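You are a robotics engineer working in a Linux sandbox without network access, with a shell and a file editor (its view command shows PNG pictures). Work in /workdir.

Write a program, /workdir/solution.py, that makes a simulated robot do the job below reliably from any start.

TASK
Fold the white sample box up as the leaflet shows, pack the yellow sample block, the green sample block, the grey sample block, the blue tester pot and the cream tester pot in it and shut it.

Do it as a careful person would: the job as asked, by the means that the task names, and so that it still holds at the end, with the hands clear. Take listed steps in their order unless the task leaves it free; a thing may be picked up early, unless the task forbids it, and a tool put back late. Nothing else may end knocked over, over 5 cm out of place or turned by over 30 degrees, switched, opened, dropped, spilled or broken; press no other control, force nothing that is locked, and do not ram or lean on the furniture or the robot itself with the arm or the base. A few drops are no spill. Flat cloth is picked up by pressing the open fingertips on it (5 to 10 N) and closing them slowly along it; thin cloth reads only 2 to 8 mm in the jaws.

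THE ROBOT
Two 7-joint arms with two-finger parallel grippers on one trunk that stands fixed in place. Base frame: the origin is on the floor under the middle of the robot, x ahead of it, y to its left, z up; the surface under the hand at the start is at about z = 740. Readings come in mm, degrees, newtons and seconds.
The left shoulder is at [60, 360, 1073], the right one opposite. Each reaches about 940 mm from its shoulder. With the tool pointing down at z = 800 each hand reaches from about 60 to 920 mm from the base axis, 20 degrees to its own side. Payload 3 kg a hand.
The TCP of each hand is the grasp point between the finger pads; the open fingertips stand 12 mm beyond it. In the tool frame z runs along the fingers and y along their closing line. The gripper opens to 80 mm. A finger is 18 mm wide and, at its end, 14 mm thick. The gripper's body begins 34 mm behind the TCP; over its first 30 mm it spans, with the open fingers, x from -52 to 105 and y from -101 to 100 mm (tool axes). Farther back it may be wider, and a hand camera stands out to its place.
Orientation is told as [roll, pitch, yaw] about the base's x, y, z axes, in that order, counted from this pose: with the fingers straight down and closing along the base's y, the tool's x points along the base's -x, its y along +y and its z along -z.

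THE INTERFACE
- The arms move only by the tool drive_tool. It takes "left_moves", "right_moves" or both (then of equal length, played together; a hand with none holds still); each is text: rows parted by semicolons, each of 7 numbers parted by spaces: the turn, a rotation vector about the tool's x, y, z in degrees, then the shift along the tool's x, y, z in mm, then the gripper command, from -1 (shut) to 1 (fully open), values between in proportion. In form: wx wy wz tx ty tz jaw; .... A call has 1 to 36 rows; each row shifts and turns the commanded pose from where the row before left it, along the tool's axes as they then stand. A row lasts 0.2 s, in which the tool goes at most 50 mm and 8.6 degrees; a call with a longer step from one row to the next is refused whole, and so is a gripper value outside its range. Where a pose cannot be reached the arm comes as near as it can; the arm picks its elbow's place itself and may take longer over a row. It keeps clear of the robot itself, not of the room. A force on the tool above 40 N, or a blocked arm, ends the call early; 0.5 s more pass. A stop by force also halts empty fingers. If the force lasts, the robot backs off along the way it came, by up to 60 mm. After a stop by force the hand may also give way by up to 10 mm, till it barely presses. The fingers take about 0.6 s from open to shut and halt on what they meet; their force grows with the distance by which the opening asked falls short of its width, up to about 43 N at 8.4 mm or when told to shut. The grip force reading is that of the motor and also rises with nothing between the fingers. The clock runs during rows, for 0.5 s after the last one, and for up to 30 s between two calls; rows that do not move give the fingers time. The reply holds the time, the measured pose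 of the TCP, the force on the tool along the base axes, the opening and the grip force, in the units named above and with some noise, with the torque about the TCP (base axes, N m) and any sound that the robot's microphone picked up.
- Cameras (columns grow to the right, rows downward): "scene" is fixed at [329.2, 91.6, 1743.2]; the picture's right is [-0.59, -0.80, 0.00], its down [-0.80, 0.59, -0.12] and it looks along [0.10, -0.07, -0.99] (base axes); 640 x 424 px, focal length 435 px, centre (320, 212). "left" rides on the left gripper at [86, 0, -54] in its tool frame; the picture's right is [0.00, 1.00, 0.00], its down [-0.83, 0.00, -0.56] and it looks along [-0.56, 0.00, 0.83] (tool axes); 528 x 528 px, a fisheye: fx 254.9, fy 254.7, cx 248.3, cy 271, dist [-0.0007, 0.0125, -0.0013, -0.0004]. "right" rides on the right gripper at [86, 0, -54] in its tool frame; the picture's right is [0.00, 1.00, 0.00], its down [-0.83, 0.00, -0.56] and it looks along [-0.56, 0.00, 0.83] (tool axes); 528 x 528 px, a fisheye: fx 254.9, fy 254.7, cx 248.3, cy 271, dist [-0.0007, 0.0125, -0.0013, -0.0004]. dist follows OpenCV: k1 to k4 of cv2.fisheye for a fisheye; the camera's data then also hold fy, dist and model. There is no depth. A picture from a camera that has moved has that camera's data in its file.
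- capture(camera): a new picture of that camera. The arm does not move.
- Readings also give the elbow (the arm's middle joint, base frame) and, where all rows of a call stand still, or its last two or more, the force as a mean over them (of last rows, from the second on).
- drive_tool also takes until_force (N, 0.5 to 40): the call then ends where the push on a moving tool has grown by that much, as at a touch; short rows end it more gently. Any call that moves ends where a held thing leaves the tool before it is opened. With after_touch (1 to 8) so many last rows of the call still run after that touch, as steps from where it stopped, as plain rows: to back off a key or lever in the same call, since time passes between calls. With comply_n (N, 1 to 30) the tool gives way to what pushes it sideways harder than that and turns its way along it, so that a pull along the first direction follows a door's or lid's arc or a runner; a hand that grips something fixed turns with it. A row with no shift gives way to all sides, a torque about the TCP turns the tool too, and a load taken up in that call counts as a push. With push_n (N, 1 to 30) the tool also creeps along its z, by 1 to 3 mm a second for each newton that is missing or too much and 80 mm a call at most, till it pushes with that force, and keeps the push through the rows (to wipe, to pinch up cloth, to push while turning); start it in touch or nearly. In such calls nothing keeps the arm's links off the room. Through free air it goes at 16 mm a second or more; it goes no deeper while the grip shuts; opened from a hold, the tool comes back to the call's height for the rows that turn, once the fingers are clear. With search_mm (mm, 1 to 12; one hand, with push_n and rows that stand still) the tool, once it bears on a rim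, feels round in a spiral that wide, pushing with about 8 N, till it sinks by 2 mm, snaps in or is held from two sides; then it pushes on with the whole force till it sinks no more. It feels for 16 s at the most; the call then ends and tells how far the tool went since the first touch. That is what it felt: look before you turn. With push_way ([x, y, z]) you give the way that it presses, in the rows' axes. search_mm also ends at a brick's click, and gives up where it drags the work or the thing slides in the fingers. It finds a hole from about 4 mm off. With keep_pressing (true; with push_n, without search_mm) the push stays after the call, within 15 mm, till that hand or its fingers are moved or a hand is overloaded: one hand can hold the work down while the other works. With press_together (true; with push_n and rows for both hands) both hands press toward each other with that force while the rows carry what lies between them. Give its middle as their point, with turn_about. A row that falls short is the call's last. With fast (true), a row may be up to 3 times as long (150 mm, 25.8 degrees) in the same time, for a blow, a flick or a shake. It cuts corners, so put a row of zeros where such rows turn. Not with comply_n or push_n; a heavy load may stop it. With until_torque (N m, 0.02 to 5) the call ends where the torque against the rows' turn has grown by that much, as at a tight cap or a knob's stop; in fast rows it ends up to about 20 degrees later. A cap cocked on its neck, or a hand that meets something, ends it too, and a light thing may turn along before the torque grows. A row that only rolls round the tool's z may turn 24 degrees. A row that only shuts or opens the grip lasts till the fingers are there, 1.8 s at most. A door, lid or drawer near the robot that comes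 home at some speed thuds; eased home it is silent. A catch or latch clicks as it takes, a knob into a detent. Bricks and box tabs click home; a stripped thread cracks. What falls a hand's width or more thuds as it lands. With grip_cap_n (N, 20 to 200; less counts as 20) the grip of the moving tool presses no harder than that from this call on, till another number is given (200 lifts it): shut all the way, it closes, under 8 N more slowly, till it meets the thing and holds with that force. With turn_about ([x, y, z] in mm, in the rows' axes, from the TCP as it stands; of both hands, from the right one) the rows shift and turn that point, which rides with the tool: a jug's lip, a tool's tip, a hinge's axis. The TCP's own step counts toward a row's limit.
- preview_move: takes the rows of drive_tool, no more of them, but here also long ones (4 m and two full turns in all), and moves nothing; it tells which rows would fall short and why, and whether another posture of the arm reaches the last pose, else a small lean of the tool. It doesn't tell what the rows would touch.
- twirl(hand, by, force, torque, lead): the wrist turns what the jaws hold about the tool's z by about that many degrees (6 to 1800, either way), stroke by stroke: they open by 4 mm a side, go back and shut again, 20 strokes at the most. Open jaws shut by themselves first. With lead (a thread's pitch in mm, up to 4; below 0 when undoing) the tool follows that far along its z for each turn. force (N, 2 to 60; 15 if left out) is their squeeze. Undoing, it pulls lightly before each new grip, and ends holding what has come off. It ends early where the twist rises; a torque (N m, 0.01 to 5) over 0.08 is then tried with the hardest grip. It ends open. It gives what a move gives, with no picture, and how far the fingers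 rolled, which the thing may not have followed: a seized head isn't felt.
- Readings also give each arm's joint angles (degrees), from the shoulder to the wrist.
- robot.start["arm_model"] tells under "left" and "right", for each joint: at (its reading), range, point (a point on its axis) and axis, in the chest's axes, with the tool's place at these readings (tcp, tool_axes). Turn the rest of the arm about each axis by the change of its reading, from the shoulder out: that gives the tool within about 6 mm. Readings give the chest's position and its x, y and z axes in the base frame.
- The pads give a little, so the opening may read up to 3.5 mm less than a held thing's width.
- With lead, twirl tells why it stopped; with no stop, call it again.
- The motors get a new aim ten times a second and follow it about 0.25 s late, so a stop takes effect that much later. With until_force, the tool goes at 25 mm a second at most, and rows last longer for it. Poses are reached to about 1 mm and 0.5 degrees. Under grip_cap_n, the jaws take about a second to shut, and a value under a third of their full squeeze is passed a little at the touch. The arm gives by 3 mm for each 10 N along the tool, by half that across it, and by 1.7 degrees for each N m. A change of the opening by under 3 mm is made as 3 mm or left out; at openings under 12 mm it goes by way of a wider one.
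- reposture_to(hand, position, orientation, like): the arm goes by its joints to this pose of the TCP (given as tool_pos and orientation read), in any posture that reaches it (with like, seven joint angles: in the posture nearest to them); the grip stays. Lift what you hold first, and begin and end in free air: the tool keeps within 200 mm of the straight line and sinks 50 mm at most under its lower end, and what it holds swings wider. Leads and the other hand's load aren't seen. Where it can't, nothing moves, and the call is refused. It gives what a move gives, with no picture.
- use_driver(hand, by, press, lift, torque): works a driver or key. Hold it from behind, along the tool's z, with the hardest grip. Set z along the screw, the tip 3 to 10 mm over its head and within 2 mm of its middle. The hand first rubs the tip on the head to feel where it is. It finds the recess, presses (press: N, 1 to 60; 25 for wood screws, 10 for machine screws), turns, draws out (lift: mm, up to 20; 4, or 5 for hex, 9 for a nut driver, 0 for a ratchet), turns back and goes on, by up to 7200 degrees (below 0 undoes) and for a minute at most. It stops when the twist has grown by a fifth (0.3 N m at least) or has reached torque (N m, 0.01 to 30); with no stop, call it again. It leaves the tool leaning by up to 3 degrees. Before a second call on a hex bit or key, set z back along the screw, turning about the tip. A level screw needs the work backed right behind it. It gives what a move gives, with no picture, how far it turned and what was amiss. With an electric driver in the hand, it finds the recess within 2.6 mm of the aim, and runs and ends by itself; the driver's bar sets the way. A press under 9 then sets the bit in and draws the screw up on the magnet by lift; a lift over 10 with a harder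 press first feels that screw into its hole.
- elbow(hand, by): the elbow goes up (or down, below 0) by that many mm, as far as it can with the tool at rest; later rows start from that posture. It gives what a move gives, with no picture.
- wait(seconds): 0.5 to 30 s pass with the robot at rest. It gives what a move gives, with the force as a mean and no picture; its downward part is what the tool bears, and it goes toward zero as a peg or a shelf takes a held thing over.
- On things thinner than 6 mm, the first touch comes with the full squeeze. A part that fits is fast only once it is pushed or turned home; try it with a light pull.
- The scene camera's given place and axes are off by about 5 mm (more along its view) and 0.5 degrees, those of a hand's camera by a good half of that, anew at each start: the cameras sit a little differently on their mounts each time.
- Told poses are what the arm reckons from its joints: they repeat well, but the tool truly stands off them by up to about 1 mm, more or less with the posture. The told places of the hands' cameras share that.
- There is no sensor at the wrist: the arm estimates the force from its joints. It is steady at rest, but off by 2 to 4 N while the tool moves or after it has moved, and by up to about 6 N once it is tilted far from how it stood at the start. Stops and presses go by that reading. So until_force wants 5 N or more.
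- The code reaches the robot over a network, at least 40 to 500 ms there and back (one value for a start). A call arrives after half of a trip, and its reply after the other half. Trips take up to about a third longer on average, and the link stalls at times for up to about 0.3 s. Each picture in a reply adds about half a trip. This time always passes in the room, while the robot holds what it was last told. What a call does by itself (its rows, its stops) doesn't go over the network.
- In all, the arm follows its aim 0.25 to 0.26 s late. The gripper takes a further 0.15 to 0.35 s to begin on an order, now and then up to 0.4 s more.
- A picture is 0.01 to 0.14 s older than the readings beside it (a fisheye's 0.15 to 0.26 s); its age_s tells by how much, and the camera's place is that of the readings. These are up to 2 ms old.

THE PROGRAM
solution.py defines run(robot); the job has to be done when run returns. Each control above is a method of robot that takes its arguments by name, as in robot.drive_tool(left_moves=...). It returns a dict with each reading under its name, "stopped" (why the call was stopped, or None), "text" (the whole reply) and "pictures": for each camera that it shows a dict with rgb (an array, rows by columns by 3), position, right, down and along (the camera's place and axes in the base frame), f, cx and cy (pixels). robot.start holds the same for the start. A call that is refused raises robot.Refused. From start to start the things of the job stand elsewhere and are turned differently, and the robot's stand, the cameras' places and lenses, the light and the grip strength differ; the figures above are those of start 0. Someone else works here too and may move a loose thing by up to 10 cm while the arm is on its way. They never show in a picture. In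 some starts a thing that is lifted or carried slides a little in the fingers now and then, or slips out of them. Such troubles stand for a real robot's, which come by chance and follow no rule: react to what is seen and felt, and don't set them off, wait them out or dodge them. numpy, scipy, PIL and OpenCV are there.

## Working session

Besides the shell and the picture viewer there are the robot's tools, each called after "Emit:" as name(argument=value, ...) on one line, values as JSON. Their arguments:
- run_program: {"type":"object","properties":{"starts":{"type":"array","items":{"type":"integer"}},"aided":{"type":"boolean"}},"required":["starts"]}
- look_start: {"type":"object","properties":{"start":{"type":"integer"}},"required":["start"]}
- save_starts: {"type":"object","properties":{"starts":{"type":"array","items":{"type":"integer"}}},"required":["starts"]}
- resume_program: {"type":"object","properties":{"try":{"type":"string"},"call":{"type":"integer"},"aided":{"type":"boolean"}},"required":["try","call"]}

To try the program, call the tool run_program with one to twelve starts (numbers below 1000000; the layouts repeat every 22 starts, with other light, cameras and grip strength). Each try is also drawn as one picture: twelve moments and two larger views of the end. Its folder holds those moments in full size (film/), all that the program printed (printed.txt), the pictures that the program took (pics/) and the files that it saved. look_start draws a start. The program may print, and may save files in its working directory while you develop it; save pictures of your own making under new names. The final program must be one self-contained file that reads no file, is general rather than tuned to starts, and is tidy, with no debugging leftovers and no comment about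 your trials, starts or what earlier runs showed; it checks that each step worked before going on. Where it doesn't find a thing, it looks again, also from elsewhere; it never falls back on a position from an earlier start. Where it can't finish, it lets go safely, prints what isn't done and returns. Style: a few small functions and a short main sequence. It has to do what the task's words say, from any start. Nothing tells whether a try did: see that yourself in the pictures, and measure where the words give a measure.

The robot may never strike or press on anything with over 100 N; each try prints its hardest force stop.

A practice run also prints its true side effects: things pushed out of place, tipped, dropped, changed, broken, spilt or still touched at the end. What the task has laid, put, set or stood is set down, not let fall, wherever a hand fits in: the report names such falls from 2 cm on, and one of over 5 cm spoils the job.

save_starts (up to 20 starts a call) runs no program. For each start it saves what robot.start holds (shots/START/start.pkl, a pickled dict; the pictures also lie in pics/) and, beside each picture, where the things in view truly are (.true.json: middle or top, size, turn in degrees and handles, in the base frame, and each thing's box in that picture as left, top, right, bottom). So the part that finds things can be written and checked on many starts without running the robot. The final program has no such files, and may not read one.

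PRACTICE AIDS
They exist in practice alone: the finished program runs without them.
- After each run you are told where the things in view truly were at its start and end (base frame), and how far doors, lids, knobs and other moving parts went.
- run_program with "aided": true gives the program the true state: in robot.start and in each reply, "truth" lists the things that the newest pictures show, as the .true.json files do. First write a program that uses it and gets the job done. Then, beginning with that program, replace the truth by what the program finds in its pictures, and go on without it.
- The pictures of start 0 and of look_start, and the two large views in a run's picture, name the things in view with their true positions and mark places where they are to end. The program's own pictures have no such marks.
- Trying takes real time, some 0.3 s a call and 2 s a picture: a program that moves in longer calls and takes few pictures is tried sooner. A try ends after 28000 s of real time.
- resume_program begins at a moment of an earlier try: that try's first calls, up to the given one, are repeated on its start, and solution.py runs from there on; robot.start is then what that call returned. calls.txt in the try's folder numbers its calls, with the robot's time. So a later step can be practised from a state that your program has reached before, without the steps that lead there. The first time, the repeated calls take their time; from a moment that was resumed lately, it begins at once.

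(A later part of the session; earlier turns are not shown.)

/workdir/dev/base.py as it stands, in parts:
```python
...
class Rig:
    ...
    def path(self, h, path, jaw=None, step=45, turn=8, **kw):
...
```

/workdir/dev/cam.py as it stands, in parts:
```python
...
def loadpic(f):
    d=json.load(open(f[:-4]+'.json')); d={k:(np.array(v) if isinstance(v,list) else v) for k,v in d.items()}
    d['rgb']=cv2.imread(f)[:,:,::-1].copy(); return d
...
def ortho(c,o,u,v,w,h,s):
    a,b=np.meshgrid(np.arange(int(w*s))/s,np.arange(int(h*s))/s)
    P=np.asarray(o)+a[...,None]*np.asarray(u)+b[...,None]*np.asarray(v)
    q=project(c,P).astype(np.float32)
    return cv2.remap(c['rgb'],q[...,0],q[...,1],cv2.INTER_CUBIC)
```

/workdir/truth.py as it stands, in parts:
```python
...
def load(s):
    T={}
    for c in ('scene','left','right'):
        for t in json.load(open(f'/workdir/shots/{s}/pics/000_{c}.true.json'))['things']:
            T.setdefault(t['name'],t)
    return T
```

```bash
cd /workdir; cat dev/mock.py dev/dry.py dev/off.py dev/cam.py dev/map.py truth.py mk
```

```text
"""Kinematic stand-in for the robot: follows rows by pseudo-inverse, records clearances."""
import sys, inspect, numpy as np
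sys.path[:0]=['/workdir/dev']
from scipy.spatial.transform import Rotation as Rot
from ik import frames, postures, spheres, LIM, mir
DOWN=np.diag([-1.,1,-1])
BOXES=[((-24,-102,-100),(24,102,-34),'body'),((-52,-16,-86),(-22,16,-44),'block'),((22,-22,-80),(105,22,-34),'cam'),((-30,-90,-175),(30,0,-120),'grip')]
def boxpts(lo,hi,s=22):
    ax=[np.linspace(a,b,max(2,int((b-a)/s)+2)) for a,b in zip(lo,hi)]
    P=np.stack(np.meshgrid(*ax),-1).reshape(-1,3); return P[((P==lo)|(P==hi)).sum(1)>=2]
PTS=[boxpts(np.array(a),np.array(b)) for a,b,_ in BOXES]; PN=sum([[n]*len(p) for p,(_,_,n) in zip(PTS,BOXES)],[]); PTS=np.vstack(PTS)
def rx(a,k):
    c,s=np.cos(np.radians(a)),np.sin(np.radians(a))
    return np.array([[c,0,s],[0,1,0],[-s,0,c]]) if k==1 else np.array([[c,-s,0],[s,c,0],[0,0,1]])
OFF=[(0,0,0),(0,0,0),(0,0,0),(82.5,0,316),(-82.5,0,384),(0,0,0),(-88,0,0)]
def fkj(q):
    R=np.eye(3); p=np.array([60,-360,1073.]); A=[];O=[]
    for i,k in enumerate((2,1,2,1,2,1,2)):
        p=p+R@OFF[i]; A.append(R[:,k]); O.append(p); R=R@rx(q[i],k)
    p=p+R[:,2]*207; A=np.array(A)
    return p,R,np.vstack([np.cross(A,p-np.array(O)).T/1000,A.T])
def follow(q,p,R):
    q=q.copy()
    for _ in range(30):
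        p0,R0,J=fkj(q); e=np.r_[(p-p0)/1000,Rot.from_matrix(R@R0.T).as_rotvec()]
        if np.abs(e[:3]).max()<2e-4 and np.abs(e[3:]).max()<1e-3: return q,0
        for _ in range(3):
            d=np.degrees(J.T@np.linalg.solve(J@J.T+1e-5*np.eye(6),e)); d*=min(1,4/np.abs(d).max())
            bad=((q+d<LIM[:,0])|(q+d>LIM[:,1]))
            if not bad.any(): break
            J[:,bad]=0
        q=np.clip(q+d,LIM[:,0],LIM[:,1])
    return q,np.linalg.norm(e[:3])*1000+np.degrees(np.linalg.norm(e[3:]))
def shape(h,q):
    p,R,_=fkj(q); M=mir(h); C,r,n=spheres(h,q)
    return dict(p=M@p,R=M@R,C=C[0],r=r,n=n,P=(p+PTS@R.T)@M)
def boxd(s,P):
    L=(P-s['p'])@s['R']; D=[]
    for lo,hi,_ in BOXES:
        d=np.maximum(lo-L,L-hi); D.append(np.linalg.norm(np.maximum(d,0),axis=1)+np.minimum(d.max(1),0))
    return np.array(D)
def clear(a,b):
    out=[]; D=np.linalg.norm(a['C'][:,None]-b['C'][None],axis=2)-a['r'][:,None]-b['r']
    i,j=np.unravel_index(D.argmin(),D.shape); arm=(D.min(),a['n'][i]+'/'+b['n'][j])
    for s,t in ((a,b),(b,a)):
        for D,nm in ((boxd(s,t['C'])-t['r'],t['n']),(boxd(s,t['P']),PN)):
            i,j=np.unravel_index(D.argmin(),D.shape); out.append((D.min(),BOXES[i][2]+'/'+nm[j]))
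    return arm,min(out)
def leafd(s,leaf):
    (cx,cy),yaw=leaf; R=rx(yaw,2); P=np.vstack([s['C'],s['P'],s['p']]); r=np.r_[s['r'],np.zeros(len(PTS)),12]
    L=(P-[cx,cy,740])@R   # front foot at local y=-96, leaning back to y=+34 at z=265
    u=np.array([0,130,265])/295.2; n=np.array([0,-265,130])/295.2; L=L-[0,-96,0]
    d=np.stack([np.abs(L[:,0])-210,np.abs(L@u-147.6)-147.6,np.abs(L@n+4)-4],1)
    D=np.linalg.norm(np.maximum(d,0),axis=1)+np.minimum(d.max(1),0)-r; i=D.argmin()
    return D[i],(s['n']+PN+['tcp'])[i]
class Mock:
    class Refused(Exception): pass
    def __init__(s,ql,qr,leaf=None,depth=1):
        s.q={'left':np.array(ql,float),'right':np.array(qr,float)}; s.w={'left':80,'right':80}; s.leaf=leaf; s.rec={}; s.depth=depth
        s.sh={h:shape(h,s.q[h]) for h in s.q}; s.cmd={h:s.pose(h) for h in s.q}; s.start=s.reply()
    def pose(s,h):
        p,R,_=fkj(s.q[h]); M=mir(h); return M@p,M@R@M
    def reply(s,stopped=None):
        r={'stopped':stopped,'text':'','time_s':0,'truth':[],'pictures':{}}
        for h in s.q:
            p,R=s.pose(h); r.update({h+'_tool_pos':p.tolist(),h+'_orientation':Rot.from_matrix(R@DOWN).as_euler('xyz',degrees=True).tolist(),h+'_wrist_force':[0,0,0],h+'_ft_torque':[0,0,0],h+'_gripper_width':s.w[h],h+'_joint angles':s.q[h].tolist(),h+'_finger_force':0})
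        return r
    def tag(s):
        f=sys._getframe(); st=[]
        while f:
            if f.f_code.co_filename=='sol': st.append(f)
            f=f.f_back
        st=st[::-1]; d=min(s.depth,len(st)-1)
        return '%s:%d %s'%(st[d-1].f_code.co_name,st[d-1].f_lineno,st[d].f_code.co_name)
    def check(s,h,tag,err=0):
        s.sh[h]=shape(h,s.q[h]); q=s.q[h]; arm,hand=clear(s.sh['left'],s.sh['right']); R=s.rec.setdefault(tag,{})
        E=frames(q)[1][0][0]
        v={'arm':arm,'hand':hand,'lim':(np.minimum(q-LIM[:,0],LIM[:,1]-q).min(),h[0]+str(np.minimum(q-LIM[:,0],LIM[:,1]-q).argmin()+1)),'q4':(q[3],h[0]),'q6':(abs(q[5]) if abs(q[4])<45 else 45,h[0]),'err':(-err,h[0]),'ey'+h[0]:(E[1],'')}
        if s.leaf: d,n=leafd(s.sh[h],s.leaf); v['leaf']=(d,h[0]+n)
        for k,x in v.items():
            if k not in R or x[0]<R[k][0]: R[k]=x
    def drive_tool(s,left_moves=None,right_moves=None,until_force=None,**kw):
        tag=s.tag()
        for h,txt in (('left',left_moves),('right',right_moves)):
            if not txt: continue
            rows=[list(map(float,r.split())) for r in txt.split(';')]; assert len(rows)<=36
            for i,v in enumerate(rows):
                assert np.linalg.norm(v[:3])<=8.6 and np.linalg.norm(v[3:6])<=50,v
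                p,R=s.cmd[h]; s.w[h]=max(3,(v[6]+1)*40)
                if not any(v[:6]): continue
                p,R=s.cmd[h]=p+R@v[3:6],R@Rot.from_rotvec(v[:3],degrees=True).as_matrix(); M=mir(h)
                s.q[h],err=follow(s.q[h],M@p,M@R@M); s.check(h,tag,err)
                if until_force and i>=len(rows)*.55: s.cmd[h]=s.pose(h); return s.reply('touch')
        return s.reply()
    def reposture_to(s,hand,position,orientation,like):
        R=Rot.from_euler('xyz',orientation,degrees=True).as_matrix()@DOWN; Q=postures(hand,np.array(position),R,1); tag=s.tag()
        if not len(Q): s.check(hand,tag,999); s.cmd[hand]=np.array(position),R; return s.reply()
        q0,q1=s.q[hand],Q[np.linalg.norm(Q-like,axis=1).argmin()]
        for t in np.linspace(0,1,10)[1:]:
            s.q[hand]=q0+(q1-q0)*t; s.check(hand,tag)
        s.cmd[hand]=s.pose(hand); return s.reply()
    def wait(s,seconds): return s.reply()
    def capture(s,camera): return s.reply()
    def report(s,all=False):
        LIMS={'arm':20,'hand':8,'lim':5,'q4':35,'q6':8,'err':-.5,'leaf':15,'eyl':-430,'eyr':-560}
        for tag,R in s.rec.items():
            t=' '.join('%s %d %s'%(k,*v)+';' for k,v in R.items() if all or v[0]<LIMS[k])
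            if t: print('  ',tag,'|',t)
def load(path='/workdir/solution.py'):
    G={'print':lambda *a,**k:None,'open':lambda *a:open('/dev/null','w')}; exec(compile(open(path).read(),'sol','exec'),G); return G
    
_load=load
def load(path='/workdir/solution.py'):
    G=_load(path); rd=G['Panel'].read
    G['Panel'].read=lambda s,arm:(max(rd(s,arm)[0],s.width+1),0.)
    return G
import sys; sys.path[:0]=['dev']
from mock import *
G=load(); import glob
d=eval(open(glob.glob('runs/%s*/log.txt'%sys.argv[1])[0]).readlines()[-1])[2]
m=Mock(d[2],d[6],((800,0),-90)); G['run'](m); m.report()
import sys; sys.path[:0]=['.','dev']
exec(open('dev/core.py').read()); exec(open('dev/ik.py').read())
def pick(h,pose,out=420):
    Q = postures(h, *pose)
    if not len(Q): return None
    E = frames(Q)[1][0]
    margin = np.minimum(Q - LIM[:, 0], LIM[:, 1] - Q).min(1)
    return Q[np.argmin(np.abs(E[:, 1] + out) + 1000 * (E[:, 2] < 1100) + 1000 * (Q[:, 5] < 5) + 1000 * (np.abs(Q[:, 4]) > 120) + 20 * np.maximum(0, 12 - margin))]
def gp(ql,qr):
    A, ra, na = spheres('left', ql); Bq, rb, nb = spheres('right', qr)
    D=np.linalg.norm(A[0][:, None] - Bq[0][None], axis=2) - ra[:, None] - rb[None]
    i,j=np.unravel_index(D.argmin(),D.shape); return int(D.min()),na[i],nb[j]

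import cv2,json,numpy as np
def loadpic(f):
    d=json.load(open(f[:-4]+'.json')); d={k:(np.array(v) if isinstance(v,list) else v) for k,v in d.items()}
    d['rgb']=cv2.imread(f)[:,:,::-1].copy(); return d
def project(c,P):
    P=np.asarray(P,float)-c['position']
    x,y,z=P@c['right'],P@c['down'],P@c['along']
    if c.get('model')=='fisheye':
        r=np.hypot(x,y)+1e-9; t=np.arctan2(r,z); k=c['dist']
        td=t*(1+k[0]*t**2+k[1]*t**4+k[2]*t**6+k[3]*t**8)
        return np.stack([c['cx']+c['f']*td*x/r,c['cy']+c['fy']*td*y/r],-1)
    return np.stack([c['cx']+c['f']*x/z,c['cy']+c['f']*y/z],-1)
def ortho(c,o,u,v,w,h,s):
    a,b=np.meshgrid(np.arange(int(w*s))/s,np.arange(int(h*s))/s)
    P=np.asarray(o)+a[...,None]*np.asarray(u)+b[...,None]*np.asarray(v)
    q=project(c,P).astype(np.float32)
    return cv2.remap(c['rgb'],q[...,0],q[...,1],cv2.INTER_CUBIC)
import sys; sys.path[:0]=['.','dev']
import numpy as np,cv2,truth
from cam import *
ims=[]
for s in (1,5,12,13,20,16,21,7):
    c=loadpic(f'shots/{s}/pics/000_scene.png')
    im=ortho(c,[1000,600,740],[0,-1,0],[-1,0,0],1200,800,.4)[:,:,::-1].copy()
    for x in range(200,1001,100): cv2.putText(im,str(x),(0,int((1000-x)*.4)+4),0,.35,(0,255,255))
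    for y in range(-400,601,200): cv2.putText(im,str(y),(int((600-y)*.4)-10,315),0,.35,(0,255,255))
    cv2.putText(im,'s%d'%s,(430,20),0,.6,(0,0,255),2)
    ims.append(im)
    T=truth.load(s); print(s,[(n[:14],[int(v) for v in (t.get('centre') or t.get('top'))[:2]],int(t.get('yaw',0))) for n,t in T.items() if not n.startswith('white sample box ') and 'block' not in n and 'pot' not in n])
cv2.imwrite('v/a.png',np.vstack([np.hstack(ims[0:4]),np.hstack(ims[4:8])]))
import json,glob
def load(s):
    T={}
    for c in ('scene','left','right'):
        for t in json.load(open(f'/workdir/shots/{s}/pics/000_{c}.true.json'))['things']:
            T.setdefault(t['name'],t)
    return T
cat dev/core.py dev/ik.py dev/$1.py > solution.py
```

```bash
cd /workdir; cat runs/025*/printed.txt | cut -c1-200 | head -50; echo ------; cat runs/026*/printed.txt | cut -c1-200 | head -30; tail -3 runs/026*/calls.txt | cut -c1-200; tail -2 runs/023*/calls.txt | cut -c1-200
```

```text
start r p [ 45.5 -69.5  39.1] F [ 2.8 -0.4  2.1] w 27.6 g 4.7 
v1 r p [ 45.2 -74.8  39.9] F [3.2 0.1 0.6] w 16.8 g 34.7 
    BOX ([428.0, 2.0, 742.0], -3.0, 0) rfe=90 lbe=83 wt=94 iw=64 fw=90 rbe=85 rs=90 lfe=90
v1b r p [ 44.8 -76.   43.3] F [ 0.7  2.9 -2.5] w 16.2 g 32.3 
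    BOX ([428.0, 2.0, 743.0], -3.0, 1) rfe=90 bw=1 lbe=83 wt=93 iw=67 fw=89 rbe=85 rs=90 lfe=90
o r p [ 45.  -68.4  36.5] F [ 1.2 -4.9  3.6] w 30.6 g 2.7 
    BOX ([428.0, 2.0, 741.0], -3.0, 0) rfe=91 lbe=83 iw=54 wt=85 fw=90 rbe=85 rs=89 lfe=91
o r p [ 45.2 -68.7  25.2] F [ 1.7 -5.6  8. ] w 30.6 g 2.8 
    BOX ([428.0, 2.0, 741.0], -3.0, 0) rfe=90 lbe=83 iw=58 fw=90 wt=91 rbe=85 rs=89 lfe=91
  >> stopped in row 4 (left hand): the force on the tool passed its limit at 40 N (the readings are from after the stop); the commanded pose is now the measured one
v2 r p [ 45.1 -78.2  26.9] F [ 0.1 -1.9  0.9] w 9.3 g 38.3 
    BOX ([428.0, 3.0, 742.0], -3.0, 0) rfe=90 lbe=83 iw=109 fw=90 wt=71 rbe=85 rs=88 lfe=90
------
loose r p [ 44.9 -78.7  26.7] F [ 1.1 -1.6  1.9] w 16.2 g 0.1 
    BOX ([428.0, 3.0, 742.0], -3.0, 0) rfe=90 lbe=83 fw=90 iw=109 wt=70 rbe=85 rs=88 ls=88
shut r p [ 44.9 -78.7  26.6] F [ 1.3 -1.4  2.4] w 9.3 g 37.8 
    BOX ([428.0, 3.0, 742.0], -3.0, 0) rfe=90 lbe=83 iw=107 fw=90 wt=73 rbe=85 rs=88 ls=88
down r p [ 45.  -78.5  26.5] F [-3.1 -4.9 20. ] w 9.3 g 37.5 
    BOX ([429.0, 3.0, 742.0], -3.0, 0) rfe=90 lbe=83 iw=107 fw=90 wt=73 rbe=85 rs=88 ls=88
loose r p [ 45.1 -78.4  26.5] F [ 0.8 -1.2  2.4] w 16.2 g 0.1 
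    BOX ([429.0, 3.0, 742.0], -3.0, 0) rfe=90 lbe=83 fw=90 iw=104 wt=75 rbe=85 rs=88 ls=88
open r p [ 45.1 -78.4  26.5] F [ 0.8 -1.2  2.3] w 40.2 g 0.0 
    BOX ([429.0, 3.0, 742.0], -3.0, 0) rfe=90 lbe=83 iw=104 fw=90 wt=75 rbe=85 rs=88 ls=88
_joint angles: [53.7, 28.5, -15.5, 135.0, 24.0, 18.8, -159.7]
right_elbow: [208.3, -195.0, 1312.9]
right joints allow a turn about the tool's z of: [70.0, -110.0]
chest position: [-0.0, -0.0, 1073.1]
chest axes: [[1.0, 0.0, 0.0], [0.0, 1.0, 0.0], [0.0, 0.0, 1.0]]
stops so far: 1, the hardest at 40 N
137 326.9 s capture
138 328.9 s drive_tool
139 329.2 s capture
77 257.6 s capture
78 257.9 s capture
```

```bash
cd /workdir; python3 - <<'E'
import truth,numpy as np
for s in range(22):
    T=truth.load(s)
    b=T['white sample box']
    lf=[t for n,t in T.items() if 'leaflet' in n]
    print(s,'box',[int(v) for v in b['centre'][:2]],int(b['yaw']),'| leaf',[([int(v) for v in (t.get('centre') or t.get('top'))[:2]],int(t['yaw'])) for t in lf],'|',' '.join('%s%s'%(n[:2]+n.split()[-1][0],[int(v) for v in (t.get('centre') or t.get('top'))[:2]]) for n,t in T.items() if ('block' in n or 'pot' in n) and 'spot' not in n))
print([n for n in truth.load(0) if not n.startswith('white sample box')])
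E
nproc; free -g | head -2
```

```text
0 box [379, 91] -19 | leaf [([811, 24], -94)] | yeb[633, 239] grb[595, 147] grb[646, 64] blp[531, -122] crp[524, -201]
1 box [734, 64] 164 | leaf [([356, 133], 85)] | yeb[447, -153] grb[523, 6] grb[545, 124] blp[599, 259] crp[594, 326]
2 box [434, 49] 159 | leaf [([797, -22], -87)] | yeb[598, 226] grb[634, 76] grb[620, -25] blp[584, -123] crp[573, -242]
3 box [486, 22] 144 | leaf [] | yeb[742, 110] grb[730, 204] grb[719, -5] blp[659, -102] crp[739, -187]
4 box [427, 6] -2 | leaf [] | yeb[610, 242] grb[634, 125] grb[612, -97] blp[544, -192] crp[615, -207]
5 box [734, 27] 0 | leaf [] | yeb[583, -51] grb[710, -228] grb[569, 22] blp[587, 103] crp[622, 237]
6 box [532, 50] -165 | leaf [] | yeb[744, 86] grb[801, -147] grb[732, -31] blp[650, 302] crp[716, -276]
7 box [373, 95] -168 | leaf [] | yeb[601, 215] grb[534, 200] grb[624, 109] blp[557, -221] crp[618, -63]
8 box [487, -58] 142 | leaf [] | yeb[636, 175] grb[730, 164] grb[748, 33] blp[732, -163] crp[602, -266]
9 box [386, 73] -13 | leaf [([799, 65], -85)] | yeb[600, 171] grb[632, 78] grb[586, -35] blp[586, -149] crp[474, -211]
10 box [376, -17] -155 | leaf [] | yeb[672, 229] grb[604, 63] grb[632, -96] blp[638, -170] crp[632, -273]
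11 box [461, 41] 154 | leaf [] | yeb[668, 218] grb[668, 98] grb[688, -5] blp[661, -265] crp[640, -79]
12 box [732, 26] -2 | leaf [([352, -15], 98)] | yeb[525, -194] grb[525, -114] grb[551, 153] blp[604, -347] crp[532, 12]
13 box [710, -209] 9 | leaf [([349, 36], 92)] | yeb[417, -244] grb[511, -93] grb[542, 260] blp[503, 3] crp[523, 122]
14 box [455, 200] -170 | leaf [([823, 0], -89)] | yeb[669, 190] grb[636, 106] grb[667, -13] blp[554, -249] crp[601, -166]
15 box [457, -129] -179 | leaf [] | yeb[658, 69] grb[716, 214] grb[743, -74] blp[537, 134] crp[659, -257]
16 box [470, 126] -161 | leaf [([829, -31], -94)] | yeb[630, 253] grb[816, 247] grb[635, -34] blp[654, -265] crp[674, -187]
17 box [432, -18] -157 | leaf [] | yeb[678, 219] grb[594, 139] grb[670, 30] blp[678, -103] crp[681, -223]
18 box [427, -85] -159 | leaf [] | yeb[581, 208] grb[618, 45] grb[636, -85] blp[648, -169] crp[660, -244]
19 box [456, 62] -15 | leaf [] | yeb[719, 262] grb[674, 175] grb[629, -9] blp[610, -144] crp[682, -265]
20 box [744, 167] -10 | leaf [([351, 144], 93)] | yeb[533, 152] grb[572, 378] grb[531, -108] blp[504, 32] crp[535, 237]
21 box [441, -51] 159 | leaf [] | yeb[570, 179] grb[633, 22] grb[620, -140] blp[590, -207] crp[626, 102]
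['yellow sample block', 'green sample block', 'grey sample block', 'blue tester pot', 'cream tester pot', 'leaflet', 'utility room door lever', 'sprayer pump barrel']
2
               total        used        free      shared  buff/cache   available
Mem:               3           0           3           0           0           3
```

```bash
cd /workdir; python3 - <<'E'
import sys; sys.path[:0]=['.','dev']
import numpy as np,cv2
from cam import *
ims=[]
for s in (0,16,21,8,1,5,13,20):
    c=loadpic(f'shots/{s}/pics/000_scene.png')
    im=ortho(c,[1000,600,740],[0,-1,0],[-1,0,0],1200,800,.4)[:,:,::-1].copy()
    for x in range(200,1001,100): cv2.putText(im,str(x),(0,int((1000-x)*.4)+4),0,.35,(0,255,255))
    for y in range(-400,601,200): cv2.putText(im,str(y),(int((600-y)*.4)-10,315),0,.35,(0,255,255))
    cv2.putText(im,'s%d'%s,(430,20),0,.6,(0,0,255),2)
    ims.append(im)
cv2.imwrite('v/a.png',np.vstack([np.hstack(ims[0:4]),np.hstack(ims[4:8])]))
for s in range(22):
    c=loadpic(f'shots/{s}/pics/000_scene.png'); print(s,c['position'].round(),end='; ')
E
```

```text
0 [ 329.   92. 1743.]; 1 [ 993.  166. 1674.]; 2 [ 296.  149. 1708.]; 3 [ 293.  623. 1410.]; 4 [ 260.  153. 1726.]; 5 [1018.  158. 1657.]; 6 [ 347. -258. 2050.]; 7 [ 151.  176. 1719.]; 8 [ 183. -163. 1717.]; 9 [ 227.   52. 1725.]; 10 [ 285.  -29. 1756.]; 11 [ 334.  -22. 1719.]; 12 [ 826.  148. 1752.]; 13 [ 868. -288. 1727.]; 14 [ 216.   50. 1723.]; 15 [ 209. -110. 1747.]; 16 [ 263. -647. 1375.]; 17 [  44.   19. 2026.]; 18 [ 292.   28. 1736.]; 19 [ 188.  -42. 1752.]; 20 [ 852.   83. 1729.]; 21 [ 202.  682. 1164.]; 
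```

View /workdir/v/a.png

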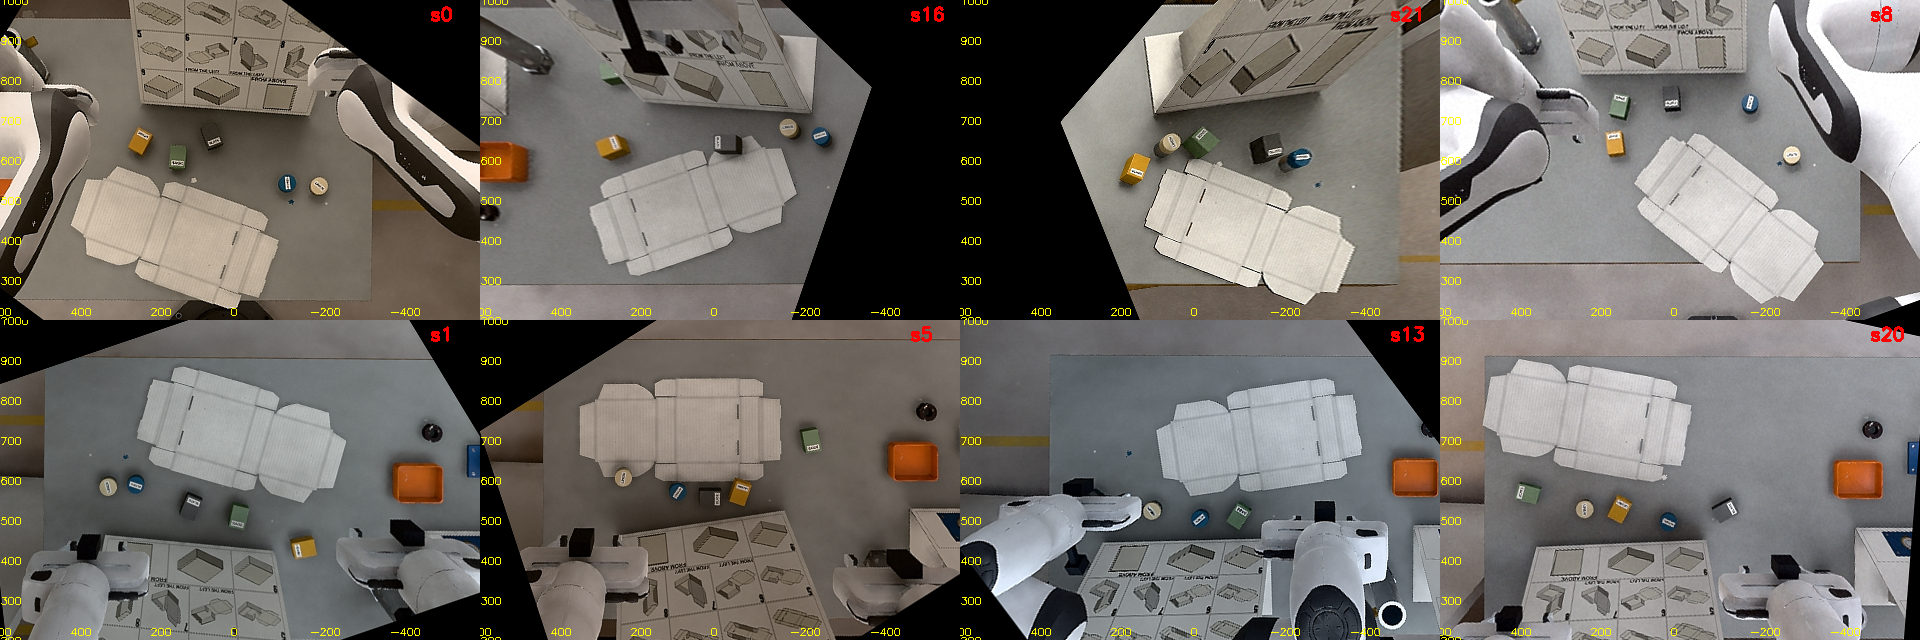

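```bash
cd /workdir; python3 - <<'E'
import sys; sys.path[:0]=['.','dev']
import numpy as np,cv2,truth
from cam import *
for s in range(22,40):
    T=truth.load(s)
    if 'leaflet' in T: print(s,s%22,T['leaflet'].get('centre'),T['leaflet']['yaw'],end=' | ')
print(); print(truth.load(0)['leaflet']); print(truth.load(4)['green sample block'],truth.load(26)['green sample block'])
ims=[]
for s,cam in ((0,'scene'),(0,'left'),(1,'scene'),(16,'scene')):
    t=truth.load(s)['leaflet']; a=np.radians(t['yaw']); u=np.array([np.cos(a),np.sin(a),0]); b=np.array([-np.sin(a),np.cos(a),0])
    foot=np.array([*t['centre'][:2],740])-96*b; up=(130*b+[0,0,265])/295.2
    c=loadpic(f'shots/{s}/pics/000_{cam}.png')
    im=ortho(c,foot-250*u+330*up,u,-up,500,360,1)[:,:,::-1].copy()
    for x in (40,460): cv2.circle(im,(x,330),3,(0,0,255)); cv2.circle(im,(x,35),3,(0,0,255))
    ims.append(im)
cv2.imwrite('v/a.png',np.vstack([np.hstack(ims[:2]),np.hstack(ims[2:])]))
E
```

```text
22 0 [811.0, 24.0, 873.0] -94.0 | 23 1 [356.0, 133.0, 873.0] 85.0 | 26 4 [784.0, -42.0, 873.0] -91.0 | 27 5 [407.0, 29.0, 873.0] 98.0 | 30 8 [912.0, 57.0, 873.0] -90.0 | 33 11 [850.0, 45.0, 873.0] -89.0 | 34 12 [352.0, -15.0, 873.0] 98.0 | 35 13 [349.0, 36.0, 873.0] 92.0 | 
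{'name': 'leaflet', 'centre': [811.0, 24.0, 873.0], 'size': [420.0, 193.0, 265.0], 'yaw': -94.0, 'tilt': 0, 'foot_top_z': [740.0, 1005.0], 'box': [68, 0, 314, 165]}
{'name': 'green sample block', 'centre': [634.0, 125.0, 749.0], 'size': [40.0, 55.0, 18.0], 'yaw': -52.0, 'tilt': 0, 'foot_top_z': [740.0, 758.0], 'box': [190, 212, 209, 228]} {'name': 'green sample block', 'centre': [633.0, 125.0, 749.0], 'size': [40.0, 55.0, 18.0], 'yaw': -52.0, 'tilt': 0, 'foot_top_z': [740.0, 758.0], 'box': [272, 120, 304, 154]}
```

View /workdir/v/a.png

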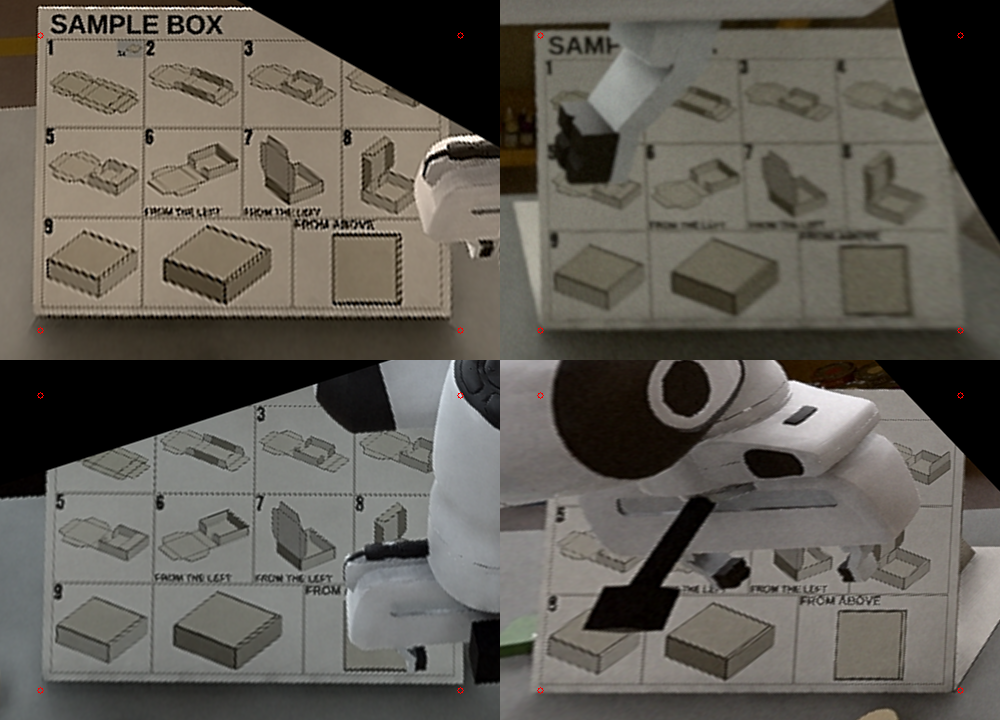

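```bash
cd /workdir; python3 - <<'E'
import json,pickle,numpy as np
for s in (0,3,6,16,21,25,38):
    st=pickle.load(open(f'shots/{s}/start.pkl','rb'))
    for c,p in st['pictures'].items():
        if c=='right': continue
        d={k:v for k,v in p.items() if k not in ('rgb','right','down','along','position')}
        print(s,c,p['rgb'].shape,d, np.round(np.array(p['position'])-st['left_tool_pos'],0) if c=='left' else '', np.round(p['along'],2))
    print(st['left_tool_pos'],st['left_orientation'],st['right_tool_pos'],st['chest position'] if 'chest position' in st else list(st))
E
python3 - <<'E'
import sys; sys.path[:0]=['/workdir','/workdir/dev']
import numpy as np,cv2,truth,glob,os
from cam import *
os.chdir('/workdir')
print(sorted(glob.glob('runs/00[2-9]*/pics/*'))[:12])
E
```

```text
0 scene (424, 640, 3) {'f': 435.1, 'cx': 320.0, 'cy': 212.0, 'age_s': 0.071}  [ 0.1  -0.07 -0.99]
0 left (528, 528, 3) {'f': 254.9, 'cx': 248.3, 'cy': 271.0, 'fy': 254.7, 'dist': array([-0.0007,  0.0125, -0.0013, -0.0004]), 'model': 'fisheye', 'age_s': 0.186} [-87.  -0.  54.] [ 0.56  0.   -0.83]
[568.3, 350.2, 1066.5] [0.0, 0.0, 0.0] [641.9, -188.3, 1031.6] [-0.1, 0.1, 1073.0]
3 scene (424, 640, 3) {'f': 582.5, 'cx': 320.0, 'cy': 212.0, 'age_s': 0.105}  [ 0.27 -0.71 -0.65]
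3 left (528, 528, 3) {'f': 254.9, 'cx': 248.3, 'cy': 271.0, 'fy': 254.7, 'dist': array([-0.0007,  0.0125, -0.0013, -0.0004]), 'model': 'fisheye', 'age_s': 0.223} [-86.  -0.  54.] [ 0.56 -0.   -0.83]
[507.9, 186.6, 1004.3] [0.0, 0.0, 0.0] [567.9, -244.9, 991.0] [0.1, 0.2, 1073.0]
6 scene (424, 640, 3) {'f': 582.5, 'cx': 320.0, 'cy': 212.0, 'age_s': 0.038}  [ 0.21  0.22 -0.95]
6 left (528, 528, 3) {'f': 254.9, 'cx': 248.3, 'cy': 271.0, 'fy': 254.7, 'dist': array([-0.0007,  0.0125, -0.0013, -0.0004]), 'model': 'fisheye', 'age_s': 0.172} [-86.   0.  54.] [ 0.56  0.   -0.83]
[532.2, 201.6, 984.0] [0.1, 0.0, 0.0] [633.3, -268.6, 1014.0] [-0.1, 0.1, 1073.0]
16 scene (424, 640, 3) {'f': 564.8, 'cx': 320.0, 'cy': 212.0, 'age_s': 0.056}  [ 0.26  0.77 -0.58]
16 left (528, 528, 3) {'f': 254.9, 'cx': 248.3, 'cy': 271.0, 'fy': 254.7, 'dist': array([-0.0007,  0.0125, -0.0013, -0.0004]), 'model': 'fisheye', 'age_s': 0.182} [-86.   0.  54.] [ 0.56  0.   -0.83]
[472.6, 293.3, 1045.6] [0.0, 0.0, 0.0] [664.0, -208.0, 975.1] [0.1, 0.0, 1073.0]
21 scene (424, 640, 3) {'f': 582.5, 'cx': 320.0, 'cy': 212.0, 'age_s': 0.073}  [ 0.35 -0.87 -0.35]
21 left (528, 528, 3) {'f': 254.9, 'cx': 248.3, 'cy': 271.0, 'fy': 254.7, 'dist': array([-0.0007,  0.0125, -0.0013, -0.0004]), 'model': 'fisheye', 'age_s': 0.23} [-86.  -0.  54.] [ 0.56  0.   -0.83]
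[656.1, 230.4, 993.4] [0.0, 0.0, 0.0] [542.6, -314.2, 1015.2] [0.1, 0.0, 1073.0]
25 scene (424, 640, 3) {'f': 582.5, 'cx': 320.0, 'cy': 212.0, 'age_s': 0.111}  [ 0.39 -0.09 -0.92]
25 left (528, 528, 3) {'f': 254.9, 'cx': 248.3, 'cy': 271.0, 'fy': 254.7, 'dist': array([-0.0007,  0.0125, -0.0013, -0.0004]), 'model': 'fisheye', 'age_s': 0.173} [-86.  -0.  54.] [ 0.56  0.   -0.83]
[627.6, 298.9, 980.0] [0.0, 0.0, 0.1] [619.5, -210.5, 1001.0] [0.1, -0.0, 1073.1]
38 scene (424, 640, 3) {'f': 544.8, 'cx': 320.0, 'cy': 212.0, 'age_s': 0.085}  [ 0.31  0.03 -0.95]
38 left (528, 528, 3) {'f': 254.9, 'cx': 248.3, 'cy': 271.0, 'fy': 254.7, 'dist': array([-0.0007,  0.0125, -0.0013, -0.0004]), 'model': 'fisheye', 'age_s': 0.224} [-86.  -0.  54.] [ 0.56  0.   -0.83]
[544.6, 241.6, 1072.1] [0.1, 0.1, 0.0] [527.0, -139.3, 1011.1] [0.1, -0.0, 1072.9]
['runs/003_start0/pics/000_left.json', 'runs/003_start0/pics/000_left.png', 'runs/003_start0/pics/000_right.json', 'runs/003_start0/pics/000_right.png', 'runs/003_start0/pics/000_scene.json', 'runs/003_start0/pics/000_scene.png', 'runs/003_start0/pics/003_right.json', 'runs/003_start0/pics/003_right.png', 'runs/003_start0/pics/005_right.json', 'runs/003_start0/pics/005_right.png', 'runs/003_start0/pics/008_right.json', 'runs/003_start0/pics/008_right.png']
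```

```bash
cd /workdir; python3 - <<'E'
import cv2,numpy as np
ims=[cv2.resize(cv2.imread(f'shots/{s}/pics/000_{c}.png'),(400,400),interpolation=cv2.INTER_AREA) for s,c in ((0,'left'),(16,'right'),(8,'left'),(21,'left'),(1,'left'),(5,'right'),(13,'left'),(20,'left'))]
cv2.imwrite('v/a.png',np.vstack([np.hstack(ims[:4]),np.hstack(ims[4:])]))
E
```

```text
(no output)
```

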